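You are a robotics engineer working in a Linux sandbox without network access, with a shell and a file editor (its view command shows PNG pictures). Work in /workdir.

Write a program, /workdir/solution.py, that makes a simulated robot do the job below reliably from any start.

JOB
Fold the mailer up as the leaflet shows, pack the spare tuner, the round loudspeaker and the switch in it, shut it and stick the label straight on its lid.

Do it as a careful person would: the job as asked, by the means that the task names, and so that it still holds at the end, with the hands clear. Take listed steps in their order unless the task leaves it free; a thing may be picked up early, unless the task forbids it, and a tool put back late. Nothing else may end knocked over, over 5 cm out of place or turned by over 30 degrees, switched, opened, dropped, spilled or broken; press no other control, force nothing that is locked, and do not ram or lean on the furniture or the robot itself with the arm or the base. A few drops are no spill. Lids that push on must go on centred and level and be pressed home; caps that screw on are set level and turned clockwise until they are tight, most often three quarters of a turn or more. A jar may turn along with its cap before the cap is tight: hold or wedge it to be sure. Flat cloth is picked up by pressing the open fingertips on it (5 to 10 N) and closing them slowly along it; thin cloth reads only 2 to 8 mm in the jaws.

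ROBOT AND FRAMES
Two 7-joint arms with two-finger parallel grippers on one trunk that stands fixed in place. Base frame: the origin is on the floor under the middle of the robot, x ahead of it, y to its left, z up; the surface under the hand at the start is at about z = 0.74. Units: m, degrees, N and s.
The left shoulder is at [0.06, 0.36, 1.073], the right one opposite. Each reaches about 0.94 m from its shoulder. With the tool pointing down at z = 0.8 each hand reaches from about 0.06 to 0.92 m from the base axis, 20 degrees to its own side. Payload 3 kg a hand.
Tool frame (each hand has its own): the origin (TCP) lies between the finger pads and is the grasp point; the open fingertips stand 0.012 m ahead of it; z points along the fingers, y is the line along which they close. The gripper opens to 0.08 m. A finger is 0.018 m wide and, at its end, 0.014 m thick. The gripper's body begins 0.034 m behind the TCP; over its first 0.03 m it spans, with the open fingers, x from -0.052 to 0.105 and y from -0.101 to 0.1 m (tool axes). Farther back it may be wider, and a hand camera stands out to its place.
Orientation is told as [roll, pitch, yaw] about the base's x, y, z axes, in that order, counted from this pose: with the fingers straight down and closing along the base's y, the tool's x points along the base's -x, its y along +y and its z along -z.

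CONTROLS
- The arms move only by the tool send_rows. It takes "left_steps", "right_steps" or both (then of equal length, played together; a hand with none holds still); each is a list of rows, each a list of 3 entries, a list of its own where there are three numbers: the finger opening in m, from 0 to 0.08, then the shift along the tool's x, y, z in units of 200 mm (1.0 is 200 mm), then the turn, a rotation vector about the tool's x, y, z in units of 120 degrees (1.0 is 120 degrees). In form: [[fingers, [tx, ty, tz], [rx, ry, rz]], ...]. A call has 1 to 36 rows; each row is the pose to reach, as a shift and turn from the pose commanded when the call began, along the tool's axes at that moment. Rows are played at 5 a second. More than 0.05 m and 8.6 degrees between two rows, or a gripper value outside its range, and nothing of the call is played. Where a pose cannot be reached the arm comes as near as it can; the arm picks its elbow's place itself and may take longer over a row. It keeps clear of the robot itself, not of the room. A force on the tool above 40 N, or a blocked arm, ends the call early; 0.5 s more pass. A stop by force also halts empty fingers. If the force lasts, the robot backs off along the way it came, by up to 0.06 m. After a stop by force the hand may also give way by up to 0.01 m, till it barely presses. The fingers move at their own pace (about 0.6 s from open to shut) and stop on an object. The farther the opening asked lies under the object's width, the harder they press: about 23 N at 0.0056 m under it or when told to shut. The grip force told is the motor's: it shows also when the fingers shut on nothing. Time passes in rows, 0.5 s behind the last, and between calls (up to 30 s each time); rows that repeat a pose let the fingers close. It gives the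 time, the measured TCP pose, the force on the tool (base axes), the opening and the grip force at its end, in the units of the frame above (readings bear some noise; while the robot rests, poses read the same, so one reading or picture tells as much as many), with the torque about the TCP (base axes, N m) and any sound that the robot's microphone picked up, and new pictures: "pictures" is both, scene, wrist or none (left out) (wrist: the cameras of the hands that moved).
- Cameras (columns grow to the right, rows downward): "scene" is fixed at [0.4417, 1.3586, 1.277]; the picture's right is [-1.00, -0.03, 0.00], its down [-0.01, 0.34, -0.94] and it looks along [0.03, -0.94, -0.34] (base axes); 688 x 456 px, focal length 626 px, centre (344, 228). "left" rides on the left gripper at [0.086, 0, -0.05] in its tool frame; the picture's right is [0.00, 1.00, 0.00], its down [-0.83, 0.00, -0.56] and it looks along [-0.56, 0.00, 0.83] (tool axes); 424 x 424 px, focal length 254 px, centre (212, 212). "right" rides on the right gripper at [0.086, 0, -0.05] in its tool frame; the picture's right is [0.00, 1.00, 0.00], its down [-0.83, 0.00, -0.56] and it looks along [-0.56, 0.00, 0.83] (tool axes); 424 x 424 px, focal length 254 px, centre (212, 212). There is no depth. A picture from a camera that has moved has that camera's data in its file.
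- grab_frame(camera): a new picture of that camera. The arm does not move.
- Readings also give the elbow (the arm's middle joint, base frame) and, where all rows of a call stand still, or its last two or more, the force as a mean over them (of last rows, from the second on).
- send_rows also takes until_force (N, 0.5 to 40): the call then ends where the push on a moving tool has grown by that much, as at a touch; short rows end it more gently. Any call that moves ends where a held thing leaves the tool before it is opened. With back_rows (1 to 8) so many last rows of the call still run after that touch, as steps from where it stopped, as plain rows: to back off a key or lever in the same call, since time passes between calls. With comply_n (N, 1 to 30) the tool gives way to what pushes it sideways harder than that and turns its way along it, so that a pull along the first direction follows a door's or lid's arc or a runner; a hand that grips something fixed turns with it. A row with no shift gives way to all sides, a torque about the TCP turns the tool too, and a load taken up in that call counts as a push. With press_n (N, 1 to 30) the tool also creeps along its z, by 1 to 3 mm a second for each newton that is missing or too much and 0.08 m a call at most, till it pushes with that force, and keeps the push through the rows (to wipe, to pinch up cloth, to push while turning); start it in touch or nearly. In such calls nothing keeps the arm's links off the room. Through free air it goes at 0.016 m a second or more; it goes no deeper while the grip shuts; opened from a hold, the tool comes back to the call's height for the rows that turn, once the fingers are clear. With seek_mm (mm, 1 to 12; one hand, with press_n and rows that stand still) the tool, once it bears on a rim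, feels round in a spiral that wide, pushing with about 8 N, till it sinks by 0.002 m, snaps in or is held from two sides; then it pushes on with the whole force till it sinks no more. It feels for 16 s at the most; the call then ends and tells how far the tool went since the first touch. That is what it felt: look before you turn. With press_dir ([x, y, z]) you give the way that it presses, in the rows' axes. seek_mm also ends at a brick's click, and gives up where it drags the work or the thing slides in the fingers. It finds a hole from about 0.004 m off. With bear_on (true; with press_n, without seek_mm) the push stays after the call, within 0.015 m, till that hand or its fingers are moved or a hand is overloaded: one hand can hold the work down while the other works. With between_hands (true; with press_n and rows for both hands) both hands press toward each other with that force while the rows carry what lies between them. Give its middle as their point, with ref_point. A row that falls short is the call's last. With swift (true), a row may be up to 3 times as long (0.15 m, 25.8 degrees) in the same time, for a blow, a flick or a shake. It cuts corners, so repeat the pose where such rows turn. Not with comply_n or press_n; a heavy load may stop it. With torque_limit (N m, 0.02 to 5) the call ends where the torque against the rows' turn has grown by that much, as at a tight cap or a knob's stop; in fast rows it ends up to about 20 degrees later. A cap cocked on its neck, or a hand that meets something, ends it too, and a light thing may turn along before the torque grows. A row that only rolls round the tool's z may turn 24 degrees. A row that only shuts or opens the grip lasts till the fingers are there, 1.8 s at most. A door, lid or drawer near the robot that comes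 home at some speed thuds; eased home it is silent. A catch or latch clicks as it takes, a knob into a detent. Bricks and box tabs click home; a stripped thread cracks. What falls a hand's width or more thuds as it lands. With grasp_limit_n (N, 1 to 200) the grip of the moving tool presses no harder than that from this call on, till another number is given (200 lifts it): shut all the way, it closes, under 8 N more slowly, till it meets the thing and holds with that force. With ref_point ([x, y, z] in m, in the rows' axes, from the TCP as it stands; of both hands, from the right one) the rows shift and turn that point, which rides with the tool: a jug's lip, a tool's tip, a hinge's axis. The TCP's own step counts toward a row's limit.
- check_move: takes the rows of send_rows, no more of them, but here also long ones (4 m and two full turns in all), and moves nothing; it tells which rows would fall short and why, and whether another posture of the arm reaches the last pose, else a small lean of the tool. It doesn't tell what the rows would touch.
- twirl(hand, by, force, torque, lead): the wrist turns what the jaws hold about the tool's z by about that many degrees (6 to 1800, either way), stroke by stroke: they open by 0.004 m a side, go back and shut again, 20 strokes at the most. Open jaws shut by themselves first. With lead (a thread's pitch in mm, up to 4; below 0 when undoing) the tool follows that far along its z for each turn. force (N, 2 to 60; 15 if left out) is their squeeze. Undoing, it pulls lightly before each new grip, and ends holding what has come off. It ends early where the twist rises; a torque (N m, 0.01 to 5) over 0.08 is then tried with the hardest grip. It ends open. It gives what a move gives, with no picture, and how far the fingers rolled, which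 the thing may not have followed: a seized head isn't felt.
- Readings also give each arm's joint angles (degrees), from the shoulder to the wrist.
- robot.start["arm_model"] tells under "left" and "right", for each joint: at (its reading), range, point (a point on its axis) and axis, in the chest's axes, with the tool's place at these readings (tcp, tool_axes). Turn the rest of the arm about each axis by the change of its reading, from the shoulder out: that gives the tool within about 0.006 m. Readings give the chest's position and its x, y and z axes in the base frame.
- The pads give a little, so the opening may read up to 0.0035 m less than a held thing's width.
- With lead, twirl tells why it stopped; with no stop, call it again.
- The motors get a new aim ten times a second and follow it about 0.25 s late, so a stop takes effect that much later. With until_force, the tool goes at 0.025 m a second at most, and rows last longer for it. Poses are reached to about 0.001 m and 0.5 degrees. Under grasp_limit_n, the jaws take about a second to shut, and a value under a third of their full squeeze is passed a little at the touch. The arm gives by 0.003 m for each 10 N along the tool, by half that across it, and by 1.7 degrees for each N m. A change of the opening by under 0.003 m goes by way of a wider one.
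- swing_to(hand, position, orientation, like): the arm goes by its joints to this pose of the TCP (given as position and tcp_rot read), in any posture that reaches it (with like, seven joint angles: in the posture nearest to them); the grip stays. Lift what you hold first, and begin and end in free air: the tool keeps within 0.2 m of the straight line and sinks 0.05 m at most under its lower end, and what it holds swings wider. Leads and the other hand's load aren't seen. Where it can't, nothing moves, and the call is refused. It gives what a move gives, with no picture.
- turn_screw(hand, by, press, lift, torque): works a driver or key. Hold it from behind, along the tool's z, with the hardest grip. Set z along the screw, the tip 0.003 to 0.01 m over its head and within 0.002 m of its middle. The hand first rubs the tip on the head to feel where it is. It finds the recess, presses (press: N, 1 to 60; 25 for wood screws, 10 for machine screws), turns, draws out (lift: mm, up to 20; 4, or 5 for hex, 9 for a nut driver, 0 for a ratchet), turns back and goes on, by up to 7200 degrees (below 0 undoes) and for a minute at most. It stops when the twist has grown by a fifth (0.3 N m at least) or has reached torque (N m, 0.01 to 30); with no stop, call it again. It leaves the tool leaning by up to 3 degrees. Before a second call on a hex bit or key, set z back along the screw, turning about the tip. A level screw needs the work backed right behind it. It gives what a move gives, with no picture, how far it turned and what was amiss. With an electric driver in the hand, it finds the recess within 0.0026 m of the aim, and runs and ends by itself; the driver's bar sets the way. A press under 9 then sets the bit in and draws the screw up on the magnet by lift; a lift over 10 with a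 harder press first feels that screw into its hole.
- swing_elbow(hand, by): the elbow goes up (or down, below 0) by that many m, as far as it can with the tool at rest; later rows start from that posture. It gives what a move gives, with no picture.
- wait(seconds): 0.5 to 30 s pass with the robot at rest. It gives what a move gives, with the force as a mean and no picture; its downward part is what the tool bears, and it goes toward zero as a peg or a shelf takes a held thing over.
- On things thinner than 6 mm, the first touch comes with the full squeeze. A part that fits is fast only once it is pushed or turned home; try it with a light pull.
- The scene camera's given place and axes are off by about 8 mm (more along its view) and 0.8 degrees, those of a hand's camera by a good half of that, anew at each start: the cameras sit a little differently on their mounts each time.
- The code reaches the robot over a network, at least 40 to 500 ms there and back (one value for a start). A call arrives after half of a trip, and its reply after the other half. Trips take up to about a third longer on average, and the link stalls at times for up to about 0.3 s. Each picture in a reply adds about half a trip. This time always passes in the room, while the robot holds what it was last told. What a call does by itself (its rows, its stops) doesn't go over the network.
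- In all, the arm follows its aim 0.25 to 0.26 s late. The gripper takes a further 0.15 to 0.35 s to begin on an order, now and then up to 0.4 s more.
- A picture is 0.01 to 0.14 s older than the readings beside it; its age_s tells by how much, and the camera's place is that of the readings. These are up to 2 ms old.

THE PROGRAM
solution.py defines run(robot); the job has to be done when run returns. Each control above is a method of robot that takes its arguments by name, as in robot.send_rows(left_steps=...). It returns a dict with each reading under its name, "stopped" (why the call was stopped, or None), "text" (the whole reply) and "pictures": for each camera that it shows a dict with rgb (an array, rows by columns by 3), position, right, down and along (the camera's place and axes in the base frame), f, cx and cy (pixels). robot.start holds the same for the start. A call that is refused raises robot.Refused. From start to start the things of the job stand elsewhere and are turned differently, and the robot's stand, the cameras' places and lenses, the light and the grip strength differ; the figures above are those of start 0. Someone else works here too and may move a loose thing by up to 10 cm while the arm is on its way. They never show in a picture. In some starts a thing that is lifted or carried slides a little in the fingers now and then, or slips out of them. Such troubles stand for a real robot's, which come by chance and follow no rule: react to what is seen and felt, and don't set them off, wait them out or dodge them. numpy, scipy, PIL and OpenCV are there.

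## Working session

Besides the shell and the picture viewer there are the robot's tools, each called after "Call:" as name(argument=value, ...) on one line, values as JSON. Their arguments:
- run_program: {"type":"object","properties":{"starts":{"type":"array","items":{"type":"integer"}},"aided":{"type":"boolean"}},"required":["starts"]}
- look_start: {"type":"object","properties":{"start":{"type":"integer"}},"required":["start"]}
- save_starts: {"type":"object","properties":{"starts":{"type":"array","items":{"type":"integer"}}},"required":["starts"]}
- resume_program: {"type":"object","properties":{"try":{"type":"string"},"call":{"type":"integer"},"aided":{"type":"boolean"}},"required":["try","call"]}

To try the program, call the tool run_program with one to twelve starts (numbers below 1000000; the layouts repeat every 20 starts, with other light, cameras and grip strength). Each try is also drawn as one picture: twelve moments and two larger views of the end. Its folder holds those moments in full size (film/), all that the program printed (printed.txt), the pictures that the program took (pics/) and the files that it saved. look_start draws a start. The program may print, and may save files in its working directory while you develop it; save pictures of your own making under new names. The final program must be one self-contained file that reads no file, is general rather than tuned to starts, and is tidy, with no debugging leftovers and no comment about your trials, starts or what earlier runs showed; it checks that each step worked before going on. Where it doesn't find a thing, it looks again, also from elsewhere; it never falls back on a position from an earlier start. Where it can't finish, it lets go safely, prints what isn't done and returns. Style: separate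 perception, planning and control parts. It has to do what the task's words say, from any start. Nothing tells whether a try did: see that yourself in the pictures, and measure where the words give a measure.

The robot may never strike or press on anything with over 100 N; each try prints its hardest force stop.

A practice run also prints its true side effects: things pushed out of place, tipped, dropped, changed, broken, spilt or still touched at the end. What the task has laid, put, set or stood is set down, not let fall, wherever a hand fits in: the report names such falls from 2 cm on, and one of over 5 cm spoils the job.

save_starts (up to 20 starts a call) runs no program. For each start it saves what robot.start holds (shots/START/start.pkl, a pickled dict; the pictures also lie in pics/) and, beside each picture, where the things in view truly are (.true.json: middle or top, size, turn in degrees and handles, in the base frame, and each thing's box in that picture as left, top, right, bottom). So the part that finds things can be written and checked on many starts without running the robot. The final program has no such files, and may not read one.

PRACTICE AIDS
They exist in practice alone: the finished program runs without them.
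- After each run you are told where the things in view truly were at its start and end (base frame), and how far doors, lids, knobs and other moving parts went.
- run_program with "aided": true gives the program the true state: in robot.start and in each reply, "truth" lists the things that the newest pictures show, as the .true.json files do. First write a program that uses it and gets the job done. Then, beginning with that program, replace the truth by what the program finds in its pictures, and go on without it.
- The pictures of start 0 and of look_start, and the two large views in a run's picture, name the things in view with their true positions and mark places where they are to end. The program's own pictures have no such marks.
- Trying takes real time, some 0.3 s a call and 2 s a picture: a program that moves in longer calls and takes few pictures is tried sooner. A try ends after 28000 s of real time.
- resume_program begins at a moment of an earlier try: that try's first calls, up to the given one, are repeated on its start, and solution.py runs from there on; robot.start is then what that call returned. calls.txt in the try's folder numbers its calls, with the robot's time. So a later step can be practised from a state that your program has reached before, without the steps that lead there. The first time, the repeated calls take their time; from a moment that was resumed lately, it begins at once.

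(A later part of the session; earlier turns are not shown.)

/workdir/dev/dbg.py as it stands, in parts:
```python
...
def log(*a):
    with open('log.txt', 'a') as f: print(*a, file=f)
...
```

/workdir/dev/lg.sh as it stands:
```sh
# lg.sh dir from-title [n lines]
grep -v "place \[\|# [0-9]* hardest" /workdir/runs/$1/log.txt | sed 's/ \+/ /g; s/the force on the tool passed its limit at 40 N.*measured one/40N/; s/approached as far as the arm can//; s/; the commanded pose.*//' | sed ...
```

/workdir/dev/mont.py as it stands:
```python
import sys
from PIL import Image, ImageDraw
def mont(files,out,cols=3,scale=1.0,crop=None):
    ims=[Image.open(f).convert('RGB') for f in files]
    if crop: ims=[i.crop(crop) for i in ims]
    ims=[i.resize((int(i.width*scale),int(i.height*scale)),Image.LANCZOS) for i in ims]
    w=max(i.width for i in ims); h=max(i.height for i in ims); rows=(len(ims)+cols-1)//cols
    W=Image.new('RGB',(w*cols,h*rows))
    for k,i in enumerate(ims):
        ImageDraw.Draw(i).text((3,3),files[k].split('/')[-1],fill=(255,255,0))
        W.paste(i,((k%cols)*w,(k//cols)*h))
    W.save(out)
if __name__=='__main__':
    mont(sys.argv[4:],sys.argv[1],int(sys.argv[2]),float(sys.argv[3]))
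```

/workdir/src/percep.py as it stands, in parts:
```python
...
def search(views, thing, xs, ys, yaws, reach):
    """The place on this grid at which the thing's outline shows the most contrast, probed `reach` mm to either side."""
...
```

```bash
cd /workdir && W=170 sh dev/lg.sh 081_start25 'pack the loud' 62 | grep -v "lies_at\|part grips"; ls runs/081_start25; cat runs/081_start25/printed.txt | head
```

```text
== pack the loudspeaker call 349 clock 896.9
 seen loudspeaker [-0.5 0.5 0. ] 125.2
[368] held l:[-294.5 192.5 28.7] F[-0.1 0.1 0.1] g33.1 | d(2.2,6.5,3.5) z-0 bw=88 lbe=89 lfe=90 liw=87 low=90 lwt=93
[370] down l:[5.5 4.6 29.6] F[0.9 -0.4 -0.1] g33.1 | d(2.2,6.5,3.4) z-0 bw=88 fw=90 lfe=90 liw=87 low=90 lwt=93 rbe=90 rfe=90 riw=86 row=90 rwt=93
 lies loudspeaker [6. 6.9 3. ] -35
== pack the tuner call 376 clock 942.1
 split left 3
 split left 2
 seen tuner [ 0.9 -1.1 0. ] 1.0
[401] held l:[-231.6 247.7 24.1] F[0.1 -0.1 0.2] g39.5 | d(2.2,6.5,3.5) z-0 bw=88 lbe=89 lfe=90 liw=87 low=90 lwt=93
 # 402 stopped in row 19 (left hand): the held thing left the tool
TROUBLE the left hand does not hold the tuner [ 14.3 27.6 25.6 125.5 -33.8 43.5 65.9] [ 3.4 -38.9 0.4 157.1 0.3 61.7 -0.2]
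[412] LOCATED 0.86 d(-0.2,-0.4,0.1) 
 split right 3
[433] gripped r:[90.2 -27.9 40.5] F[-0.1 -0.1 0.2] g9.2 | d(-0.0,-0.3,-0.0) z-0 bw=88 fw=90 liw=87 rbe=90 rfe=90 riw=88 row=90 rwt=93
[434] dragged r:[89.7 -28.4 41.5] F[0.1 0.1 0.8] g9.2 | d(-0.5,-0.9,0.1) z0 bw=88 fw=90 liw=87 rbe=90 rfe=90 riw=88 row=90 rwt=93
 seen tuner [-3.3 -0.2 0. ] -0.6
[447] held l:[-321.5 -22.9 17.5] F[-0.1 0.1 0. ] g39.3 | d(-0.4,-0.8,0.3) z-0 bw=88 fw=90 lbe=89 lfe=90 liw=87 low=90 lwt=93
 # 450 stopped in row 2 (left hand): the force on the tool changed by as much as was asked
[450] down l:[-41.6 -16.2 45.1] F[-1.7 1.1 -0.6] g39.3 | d(-0.4,-0.8,0.3) z-0 bw=88 fw=90 lbe=89 lfe=90 liw=87 low=90 lwt=93 riw=88 rwt=92
 # 451 stopped in row 1 (left hand): the force on the tool changed by as much as was asked
[451] down l:[-41.4 -16.2 45.1] F[-0.3 0.6 1.2] g39.4 | d(-0.4,-0.8,0.3) z-0 bw=88 fw=90 lbe=89 lfe=90 liw=87 low=90 lwt=93 riw=88 rwt=92
 # 452 stopped in row 1 (left hand): the force on the tool changed by as much as was asked
[452] down l:[-41.1 -16. 45. ] F[0.6 0.6 0. ] g39.3 | d(-0.4,-0.8,0.3) z-0 bw=88 fw=90 lbe=89 lfe=90 liw=87 low=90 lwt=93 riw=88 rwt=92
 # 453 stopped in row 1 (left hand): the force on the tool changed by as much as was asked
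[453] down l:[-41.5 -16.1 44.9] F[-0.1 0.8 -0.1] g39.3 | d(-0.4,-0.8,0.3) z-0 bw=88 fw=90 lbe=89 lfe=90 liw=87 low=90 lwt=93 riw=88 rwt=92
 lies tuner [-46. -5. 3.] -90
== pack the switch call 459 clock 1090.7
 split left 3
 lever 1.13 2.22
 seen switch [-9.4 0. 0. ] 1.1
[477] held l:[-488.7 127.1 24.6] F[0.1 0. -0. ] g21.5 | d(-0.3,-1.0,0.0) z-0 lbe=89 low=90 rbe=89 rfe=90 riw=88 row=90 rwt=92
 # 479 stopped in row 2 (left hand): the force on the tool changed by as much as was asked
[479] down l:[47.2 -16.4 42.9] F[0.4 -0.1 0.6] g21.3 | d(-0.4,-1.0,0.3) z-0 bw=88 fw=90 lfe=90 liw=87 rbe=89 rfe=90 riw=88 row=90 rwt=92
 # 480 stopped in row 1 (left hand): the force on the tool changed by as much as was asked
[480] down l:[47.1 -16.4 42.9] F[-0. -0.2 1.2] g21.3 | d(-0.4,-1.0,0.3) z-0 bw=88 fw=90 lfe=90 liw=87 rbe=89 rfe=90 riw=88 row=90 rwt=92
 # 481 stopped in row 1 (left hand): the force on the tool changed by as much as was asked
[481] down l:[46.9 -16.6 42.9] F[0.3 -1.1 0.8] g21.3 | d(-0.4,-1.0,0.3) z-0 bw=88 fw=90 lfe=90 liw=87 rbe=89 rfe=90 riw=88 row=90 rwt=92
 # 482 stopped in row 1 (left hand): the force on the tool changed by as much as was asked
[482] down l:[47. -16.7 42.9] F[0.9 0.4 0. ] g21.3 | d(-0.4,-1.0,0.3) z-0 bw=88 fw=90 lfe=90 liw=87 rbe=89 rfe=90 riw=88 row=90 rwt=92
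 lies switch [52. -8. 3.] 89
== fold the left wing call 488 clock 1139.9
 posture right [-100. 47. 121. 153. -67. 53. 66.] strain 3.0 [0.3 0.3 0. 0.5 0. 0.1 0. 0.2 0.4 0.1]
[494] gripped r:[89.6 -28.2 42.9] F[0. -0.1 0. ] g9.3 | d(-0.9,-0.8,0.1) z-0 bw=88 fw=90 liw=87 rbe=90 rfe=90 riw=89 row=90 rwt=92
[495] dragged r:[90.1 -27.7 43. ] F[1.4 -0.3 5.7] g9.3 | d(0.1,0.0,-0.1) z-0 bw=88 fw=90 liw=87 rbe=90 rfe=90 riw=89 row=90 rwt=92
 split left 3
[501] 160 l:[-102.4 34.5 128.9] F[-0.8 -1. 0.5] g79.6 r:[89.5 -27.5 43. ] F[1.4 -0.1 8.1] g9.3 | d(-0.6,0.4,-0.3) z-0 fw=90 lbe=90 llw=166 low=90 lwt=93 rbe=90 rfe=90 riw
[516] LOCATED 0.85 d(-0.1,-0.9,-0.2) llw=98/99
== fold the right wing call 516 clock 1212.0
 split left 3
[522] gripped l:[-89.6 -27. 41.4] F[-0. -0.1 -0.1] g9.4 | d(0.2,-0.5,0.2) z-0 bw=91 fw=90 lbe=90 lfe=90 liw=88 llw=98 low=90 lwt=93 riw=89
[523] dragged l:[-88.3 -28. 42. ] F[0.1 -0. 0.1] g9.4 | d(2.1,-1.7,0.0) z0 bw=91 fw=90 lbe=90 lfe=90 liw=88 llw=98 low=90 lwt=92 riw=89
[528] 160 r:[102. 34.3 128.4] F[1.7 -1.1 -0.2] g79.6 l:[-88.2 -27.2 41.4] F[-0.1 0.4 3.5] g9.4 | d(1.5,-0.3,0.5) z0 fw=90 lbe=90 lfe=90 liw=88 llw=98 low=90 lwt=93 rbe=90
[543] LOCATED 0.83 d(-0.3,-0.6,0.3) rlw=100/104
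== crease the tuck flap call 543 clock 1277.7
calls.txt
film
film.png
log.txt
looks.txt
marks.txt
pics
printed.txt
solution.py
pack the tuner: the left hand does not hold the tuner
```

```bash
cd /workdir && grep -h "down l:\|down r:" runs/07[6-9]*/log.txt runs/08*/log.txt | sed 's/ \+/ /g' | cut -c1-90 | head -60
```

```text
[368] down l:[5.5 5.4 28.8] F[-0.5 0.1 -1.4] g32.9 | d(4.0,6.8,3.5) z-0 bw=88 fw=90 liw=88
[395] down l:[-41.5 -17.3 25.7] F[0.1 0.7 0.7] g39.1 | d(3.9,6.9,3.5) z-0 bw=88 fw=90 lbe=
[420] down l:[48.3 -17.2 24.5] F[-0.9 -0.4 2.3] g21.0 | d(-0.4,6.2,2.6) z-0 bw=88 fw=90 li
[365] down l:[4.5 5.7 27.8] F[0.7 -0.6 0.2] g33.2 | d(4.5,7.2,2.9) z-0 bw=88 fw=90 lbe=90 
[392] down l:[-41.5 -16.3 25.3] F[-0.4 -0.5 2.8] g39.3 | d(4.5,7.3,2.9) z-0 bw=88 fw=90 lb
[417] down l:[48.2 -17.1 24.1] F[0.4 0.3 0.9] g21.6 | d(2.1,6.9,2.3) z-0 bw=88 fw=90 lfe=9
[370] down l:[6. 7.2 28.6] F[0.3 -0.3 0.1] g33.2 | d(4.1,6.5,2.4) z-0 bw=88 fw=90 liw=87 l
[397] down l:[-42.9 -16.3 25.2] F[0.1 -0.2 -0.3] g39.1 | d(3.8,6.3,2.2) z-0 bw=88 fw=90 lb
[447] down l:[48.5 -2.4 42.7] F[-1. 0.5 0.8] g21.4 | d(0.1,-0.6,-0.6) z-0 bw=88 fw=90 liw=
[448] down l:[48.5 -2.5 42.7] F[0.2 1.7 0.6] g21.4 | d(0.1,-0.6,-0.6) z-0 bw=88 fw=90 liw=
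[449] down l:[48.4 -2.5 42.7] F[-0.1 -0.1 1.3] g21.4 | d(0.1,-0.6,-0.6) z-0 bw=88 fw=90 li
[450] down l:[48.6 -2.7 42.7] F[0.2 0.2 0. ] g21.4 | d(0.1,-0.6,-0.6) z-0 bw=88 fw=90 liw=
[453] down l:[5.6 5.1 29.1] F[-0.4 -0.6 -0.9] g33.3 | d(-0.2,-0.0,-0.4) z-0 bw=89 fw=90 lb
[478] down l:[-42.3 -15.4 27.5] F[0.3 0.5 0.1] g39.3 | d(-0.2,0.1,-0.2) z-0 bw=89 fw=90 lb
[503] down l:[48.8 -17.6 24.2] F[0.3 -0.2 -0.1] g21.2 | d(-0.2,-0.0,-0.3) z-0 bw=89 fw=90 
[370] down l:[5.5 4.6 29.6] F[0.9 -0.4 -0.1] g33.1 | d(2.2,6.5,3.4) z-0 bw=88 fw=90 lfe=90
[450] down l:[-41.6 -16.2 45.1] F[-1.7 1.1 -0.6] g39.3 | d(-0.4,-0.8,0.3) z-0 bw=88 fw=90 
[451] down l:[-41.4 -16.2 45.1] F[-0.3 0.6 1.2] g39.4 | d(-0.4,-0.8,0.3) z-0 bw=88 fw=90 l
[452] down l:[-41.1 -16. 45. ] F[0.6 0.6 0. ] g39.3 | d(-0.4,-0.8,0.3) z-0 bw=88 fw=90 lbe
[453] down l:[-41.5 -16.1 44.9] F[-0.1 0.8 -0.1] g39.3 | d(-0.4,-0.8,0.3) z-0 bw=88 fw=90 
[479] down l:[47.2 -16.4 42.9] F[0.4 -0.1 0.6] g21.3 | d(-0.4,-1.0,0.3) z-0 bw=88 fw=90 lf
[480] down l:[47.1 -16.4 42.9] F[-0. -0.2 1.2] g21.3 | d(-0.4,-1.0,0.3) z-0 bw=88 fw=90 lf
[481] down l:[46.9 -16.6 42.9] F[0.3 -1.1 0.8] g21.3 | d(-0.4,-1.0,0.3) z-0 bw=88 fw=90 lf
[482] down l:[47. -16.7 42.9] F[0.9 0.4 0. ] g21.3 | d(-0.4,-1.0,0.3) z-0 bw=88 fw=90 lfe=
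[374] down l:[5.4 3.6 28.6] F[0.1 -0.3 -0.3] g33.1 | d(1.2,5.7,2.2) z-0 bw=88 fw=90 lfe=90
[399] down l:[-34.8 -17.2 76.6] F[-0.5 -1. 2.1] g38.8 | d(-109.2,1.1,13.7) z0 bw=87 fw=90 
[424] down l:[46.9 -15.7 37.9] F[0.2 -0.6 0.9] g21.4 | d(-105.7,1.9,13.3) z-0 bw=87 fw=90 
[425] down l:[47.2 -15.5 37.9] F[0.1 0.7 0.4] g21.4 | d(-105.5,1.9,13.4) z-0 bw=87 fw=90 l
[426] down l:[47.1 -15.5 37.7] F[0.9 -0. 0.9] g21.4 | d(-105.2,1.9,13.4) z-0 bw=87 fw=90 l
[427] down l:[47.5 -16.4 37.7] F[-0.8 0.4 0.1] g21.4 | d(-104.7,1.8,13.3) z-0 bw=87 fw=90 
[441] down l:[3.8 5.3 27.4] F[-0.2 -0.6 -0.1] g32.9 | d(1.2,6.3,-0.1) z-0 bw=86 fw=90 lfe=
[363] down l:[4.4 3. 27.8] F[-0.5 -0.3 0.1] g33.1 | d(2.6,5.5,2.9) z-0 bw=88 fw=90 lfe=90 
[390] down l:[-42.6 -17.3 26. ] F[0.5 0.3 2.3] g39.1 | d(2.6,5.5,2.8) z-0 bw=88 fw=90 lbe=
[415] down l:[46.4 -6.1 25.5] F[0.9 0.6 0.3] g21.3 | d(-1.7,3.1,0.7) z-0 bw=88 fw=90 liw=8
```

```bash
cd /workdir && W=170 sh dev/lg.sh 081_start30 'pack the tuner' 14; ls runs/081_start30/pics/*left.png | tail -62 | head -22 | xargs -n1 basename | tr '\n' ' '
```

```text
== pack the tuner call 447 clock 1040.4
 split left 3
 split left 2
 part grips [(11.6, 'left', 0), (11.9, 'left', 1), (52.6, 'right', 1)]
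 posture left [ -24. 8. 27. 116. -4. 57. -167.] strain 11.6 [4.5 2.5 0. 0. 0. 0. 2.6 1.6 0.3 0.2]
 check left left hand would fall short: row 21, 22, 23, 24, 25, 26, 27, 28, 29 (row 21: the arm would meet the robot's body; short by 0.009 m and 87.0 degrees; another po
 check left left hand would fall short: row 21, 22, 23, 24, 25, 26, 27, 28, 29 (row 21: the arm would meet the robot's body; short by 0.009 m and 87.0 degrees; another po
 check left left hand would fall short: row 21, 22, 23, 24, 25, 26, 27, 28, 29 (row 21: the arm would meet the robot's body; short by 0.009 m and 87.0 degrees; another po
 check left left hand would fall short: row 21, 22, 23, 24, 25, 26, 27, 28, 29 (row 21: the arm would meet the robot's body; short by 0.009 m and 87.0 degrees; another po
 posture left [ 49. 4. -47. 122. 3. 55. 8.] strain 11.8 [4.4 2.3 0. 0. 0. 0. 2.7 2. 0.3 0.1]
 seen tuner [-2.7 -0.7 0. ] 179.9
[475] held l:[-216.6 258.7 24. ] F[-0.3 -0.1 0. ] g38.8 | d(1.0,6.4,-0.1) z-0 bw=86 lbe=89 lfe=90 liw=87 low=90 lwt=92
 # 476 stopped in row 14 (left hand): the held thing left the tool
TROUBLE the left hand does not hold the tuner [ 98.4 30.7 -52.9 137.6 28.7 40.6 42.2] [ 45.5 -54.8 -29.7 161.3 -25.4 71.3 22.5]
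367_left.png 419_left.png 422_left.png 460_left.png 465_left.png 483_left.png 495_left.png 500_left.png 504_left.png 520_left.png 532_left.png 535_left.png 538_left.png 542_left.png 546_left.png 549_left.png 552_left.png 556_left.png 560_left.png 563_left.png 567_left.png 570_left.png 
```

```bash
cd /workdir && P=runs/081_start30/pics; Q=runs/081_start29/pics; python dev/mont.py view/m.png 4 0.9 $P/542_left.png $P/546_left.png $P/549_left.png $P/552_left.png $Q/491_left.png $Q/495_left.png $Q/499_left.png $Q/502_left.png $Q/505_left.png $Q/509_left.png $Q/513_left.png $Q/516_left.png
```

```text
(no output)
```

View /workdir/view/m.png

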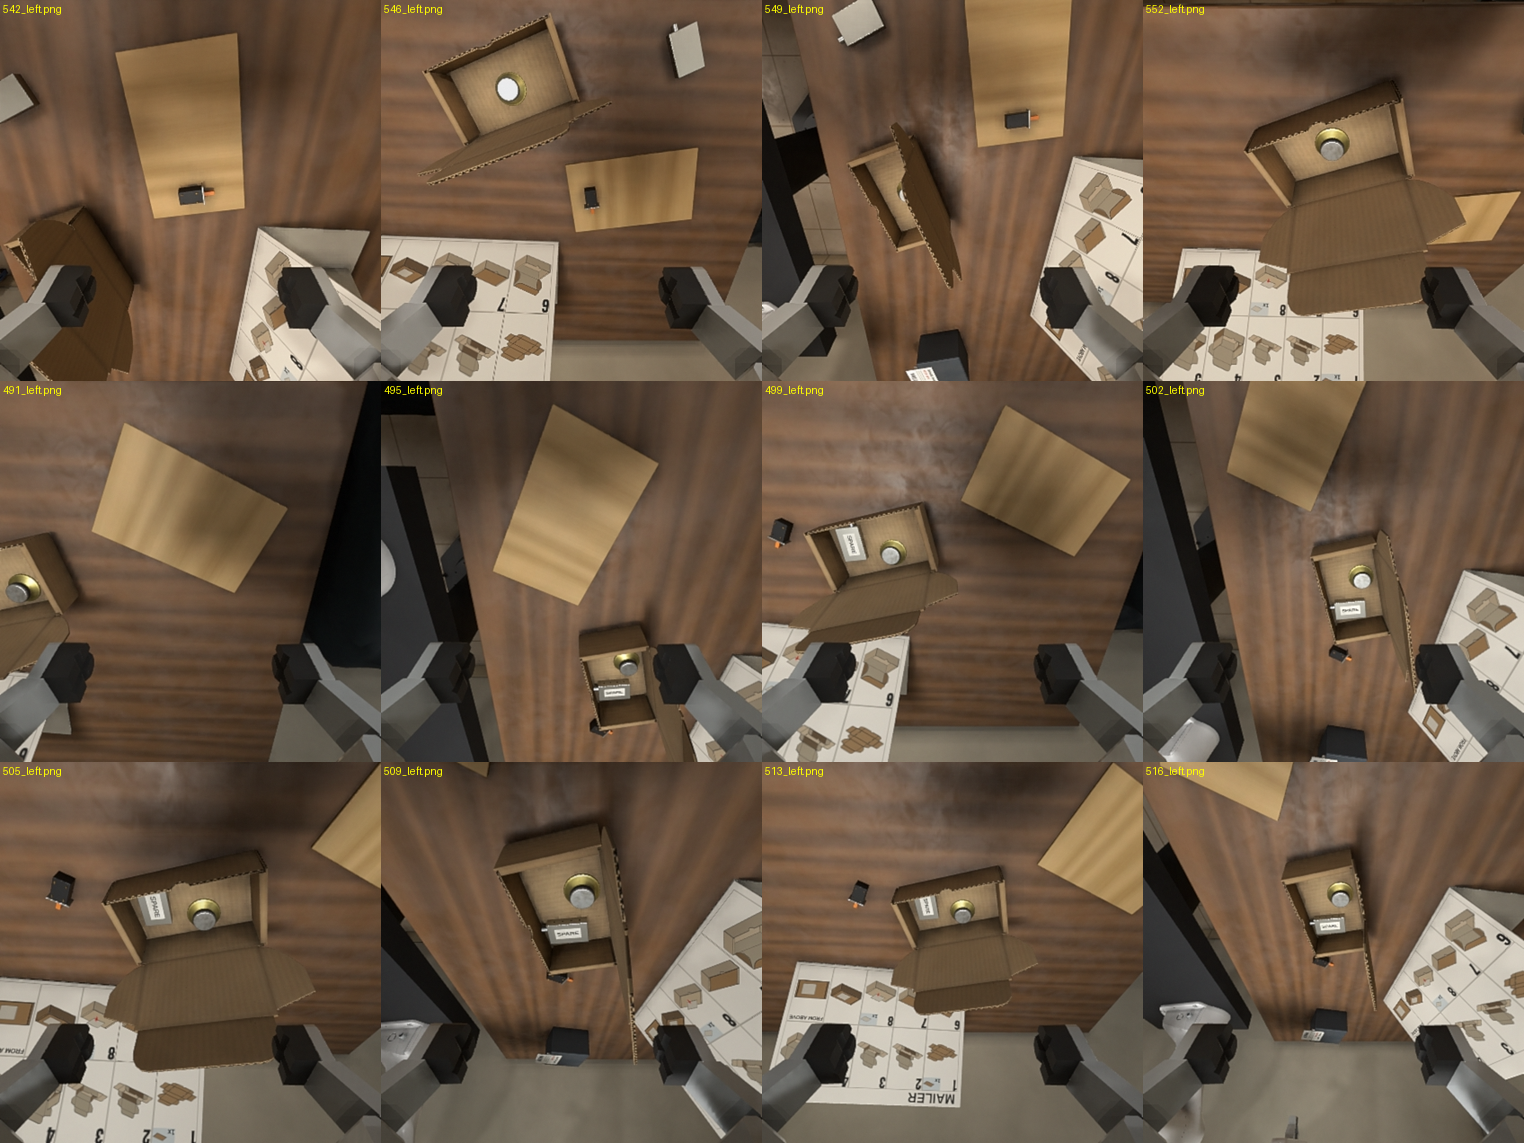

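```bash
cd /workdir && grep -l "has moved" runs/*/log.txt | tr '\n' ' '; echo; grep -c "left the tool" runs/0[78]*/log.txt | grep -v ":0" | tr '\n' ' '; echo; python - <<'E'
import json,glob,numpy as np
for d in sorted(glob.glob('/workdir/runs/0[5-8]*/marks.txt')):
    m=[json.loads(l) for l in open(d)]
    first={}
    out=[]
    for s in m:
        for k,t in s['truth'].items():
            if k.startswith('mailer') : continue
            c=np.array(t['centre'][:2]) if 'centre' in t else None
            if c is None: continue
            if k in first and np.linalg.norm(c-first[k])>0.008 and k!='label':
                inbox=np.linalg.norm(c*1000-np.array(s['box'][0][:2]))<110
                if not inbox and not any(o[0]==k for o in out): out.append((k,s['name'],round(1000*np.linalg.norm(c-first[k]))))
            first.setdefault(k,c)
    if out: print(d.split('/')[-2],out)
print(list(first))
E
```

```text
runs/062_start10/log.txt 
runs/072_start1/log.txt:2 runs/072_start3/log.txt:3 runs/072_start4/log.txt:4 runs/073_start2/log.txt:4 runs/073_start4/log.txt:4 runs/073_start6/log.txt:6 runs/073_start7/log.txt:3 runs/074_start12/log.txt:6 runs/074_start16/log.txt:2 runs/074_start17/log.txt:6 runs/074_start2/log.txt:3 runs/075_start0/log.txt:3 runs/075_start11/log.txt:6 runs/075_start16/log.txt:3 runs/075_start8/log.txt:3 runs/076_start1/log.txt:5 runs/076_start13/log.txt:5 runs/076_start16/log.txt:3 runs/076_start3/log.txt:1 runs/081_start25/log.txt:5 runs/081_start29/log.txt:2 runs/081_start30/log.txt:2 runs/081_start36/log.txt:3 
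075_start0 [('label feeder', 'press the label down', 8)]
075_start16 [('label feeder', 'press the label down', 80)]
076_start16 [('label feeder', 'press the label down', 96)]
081_start29 [('round loudspeaker', 'pack the switch', 287)]
['spare tuner', 'round loudspeaker', 'switch', 'label', 'order board', 'label feeder']
```

```bash
cd /workdir && python - <<'E'
import re,glob,numpy as np
for d in sorted(glob.glob('/workdir/runs/0[4-8]*/log.txt')):
    prev=0;title='';out=[]
    for l in open(d):
        if l.startswith('=='): title=l[3:].split(' call')[0]
        m=re.search(r'd\((-?[\d.]+),(-?[\d.]+),(-?[\d.]+)\)',l)
        if m:
            v=np.hypot(float(m[1]),float(m[2]))
            if v>prev+25: out.append((title,l.split()[1],m[0]))
            prev=v
    if out: print(d.split('/')[-2],out[:3])
E
grep -B4 -A3 "has moved" runs/062_start10/log.txt | cut -c1-150
```

```text
050_start11 [('', 'pressed', 'd(-172.9,-23.7,10.1)')]
051_start11 [('', 'trouble', 'd(-172.9,-23.7,10.1)')]
062_start10 [('close the right side', 'tilted', 'd(39.6,3.2,-2.8)'), ('close the left side', 'tilted', 'd(-41.3,2.3,2.2)')]
062_start16 [('raise the back wall', 'LOCATED', 'd(-4.1,54.6,8.6)'), ('close the right side', 'tilted', 'd(39.3,-1.2,0.4)')]
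067_start0 [('close the right side', 'tilted', 'd(41.2,2.5,-3.3)'), ('close the right side', 'LOCATED', 'd(-39.7,26.0,11.9)')]
067_start10 [('close the right side', 'tilted', 'd(40.0,1.2,-2.9)'), ('close the left side', 'tilted', 'd(-39.7,1.3,1.9)'), ('pack the switch', 'LOCATED', 'd(108.0,7.3,13.0)')]
067_start12 [('close the right side', 'tilted', 'd(41.3,2.8,-2.6)'), ('close the right side', 'LOCATED', 'd(-24.8,-12.7,3.3)')]
067_start16 [('close the right side', 'tilted', 'd(41.5,2.6,-2.6)'), ('close the left side', 'tilted', 'd(-40.1,1.8,1.6)')]
068_start12 [('close the right side', 'gripped', 'd(124.9,-169.0,-15.3)'), ('close the right side', 'LOCATED', 'd(181.9,-89.6,-27.9)')]
069_start0 [('close the right side', 'tilted', 'd(42.7,1.8,-3.1)'), ('close the left side', 'tilted', 'd(-40.4,1.2,1.6)')]
069_start1 [('close the right side', 'tilted', 'd(40.9,2.7,-2.5)'), ('close the left side', 'tilted', 'd(-41.4,0.9,2.0)')]
069_start12 [('close the right side', 'tilted', 'd(41.6,3.0,-2.7)'), ('close the left side', 'tilted', 'd(-41.0,1.3,1.6)')]
072_start1 [('close the right side', 'tilted', 'd(41.1,1.9,-2.9)'), ('close the left side', 'tilted', 'd(-39.6,1.6,1.8)')]
072_start3 [('close the right side', 'tilted', 'd(38.9,3.3,-2.6)'), ('close the left side', 'tilted', 'd(-41.3,1.9,1.9)')]
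072_start4 [('close the left side', 'tilted', 'd(-41.4,1.3,1.7)')]
073_start2 [('close the right side', 'tilted', 'd(40.8,2.2,-2.5)'), ('close the left side', 'tilted', 'd(-40.6,1.4,1.9)')]
073_start4 [('close the right side', 'tilted', 'd(41.4,2.0,-2.6)'), ('close the left side', 'tilted', 'd(-41.3,1.3,1.7)')]
073_start6 [('close the right side', 'tilted', 'd(40.3,2.3,-2.6)'), ('close the left side', 'tilted', 'd(-40.4,2.0,2.1)')]
073_start7 [('close the right side', 'tilted', 'd(40.6,2.7,-2.8)'), ('close the left side', 'tilted', 'd(-40.4,2.2,1.7)')]
074_start12 [('close the right side', 'tilted', 'd(39.6,2.6,-2.6)'), ('close the left side', 'tilted', 'd(-41.8,2.1,2.1)')]
074_start16 [('close the right side', 'tilted', 'd(38.7,1.3,-2.5)'), ('close the left side', 'tilted', 'd(-43.1,2.0,2.0)')]
074_start17 [('close the right side', 'tilted', 'd(39.6,2.9,-3.0)'), ('close the left side', 'tilted', 'd(-41.7,1.4,1.7)')]
074_start2 [('close the right side', 'tilted', 'd(39.9,2.7,-2.5)'), ('close the left side', 'tilted', 'd(-41.4,2.0,2.0)')]
075_start0 [('close the right side', 'tilted', 'd(40.9,2.3,-2.9)'), ('close the left side', 'tilted', 'd(-39.9,1.6,1.5)')]
075_start11 [('close the right side', 'tilted', 'd(40.9,1.5,-2.4)'), ('close the left side', 'tilted', 'd(-41.9,2.0,2.1)')]
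075_start16 [('close the right side', 'tilted', 'd(38.1,2.8,-2.4)'), ('close the left side', 'tilted', 'd(-42.5,0.6,1.4)')]
075_start8 [('close the right side', 'tilted', 'd(40.3,3.0,-2.6)'), ('close the left side', 'tilted', 'd(-40.5,1.3,1.9)')]
076_start1 [('close the right side', 'tilted', 'd(40.2,2.9,-2.6)'), ('close the left side', 'tilted', 'd(-41.5,1.3,2.5)')]
076_start13 [('close the right side', 'tilted', 'd(40.8,2.6,-3.0)'), ('close the left side', 'tilted', 'd(-41.7,1.4,1.8)')]
076_start16 [('close the right side', 'tilted', 'd(40.4,1.4,-2.4)'), ('close the left side', 'tilted', 'd(-43.1,2.3,1.7)')]
076_start3 [('close the right side', 'tilted', 'd(39.5,2.5,-2.5)'), ('close the left side', 'tilted', 'd(-34.9,0.5,0.7)'), ('close the left side', 'tilted', 'd(-42.8,2.5,2.0)')]
081_start25 [('close the right side', 'tilted', 'd(39.0,1.0,-2.4)'), ('close the left side', 'tilted', 'd(-42.8,1.4,1.7)')]
081_start29 [('close the right side', 'tilted', 'd(41.3,2.3,-2.7)'), ('close the left side', 'tilted', 'd(-43.3,0.9,2.1)'), ('pack the tuner', 'held', 'd(-154.9,-13.9,6.7)')]
081_start30 [('close the right side', 'tilted', 'd(41.5,2.1,-2.8)'), ('close the left side', 'tilted', 'd(-35.6,0.8,1.0)'), ('close the left side', 'tilted', 'd(-41.6,1.9,2.7)')]
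081_start36 [('close the right side', 'tilted', 'd(39.2,3.0,-2.7)'), ('close the left side', 'tilted', 'd(-42.7,1.9,1.8)')]
  # 271 heard: click, click
[272] pressed r:[86.8 -13.4 70. ] F[5.5 -7.3 24.1] g0.0 | d(0.4,-0.0,0.5) z-0 bw=84 fw=86 rbe=91 rfe=91 riw=92 row=91 rwt=88
[282] LOCATED 0.85 d(0.4,0.3,0.6) rwt=87/50 riw=92/141 rbe=89/81 lfe=89/81 lwt=87/54 liw=92/100 lbe=89/83 BAD rwt BAD riw BAD lwt
== pack the loudspeaker call 282 clock 767.0
TROUBLE the loudspeaker has moved
[308] LOCATED 0.88 d(0.4,-0.2,0.6) rbe=89/81 lfe=89/81 liw=92/101 lbe=89/83
TROUBLE the loudspeaker has moved
[334] LOCATED 0.86 d(0.8,0.1,0.7) rbe=89/80 lfe=89/82 liw=92/102 lbe=89/83 BAD liw
TROUBLE the loudspeaker has moved
[360] LOCATED 0.81 d(0.3,0.0,0.5) rwt=87/83 rbe=89/80 lfe=89/82 lwt=87/35 lbe=89/83 BAD lwt
GAVE UP three attempts failed
```

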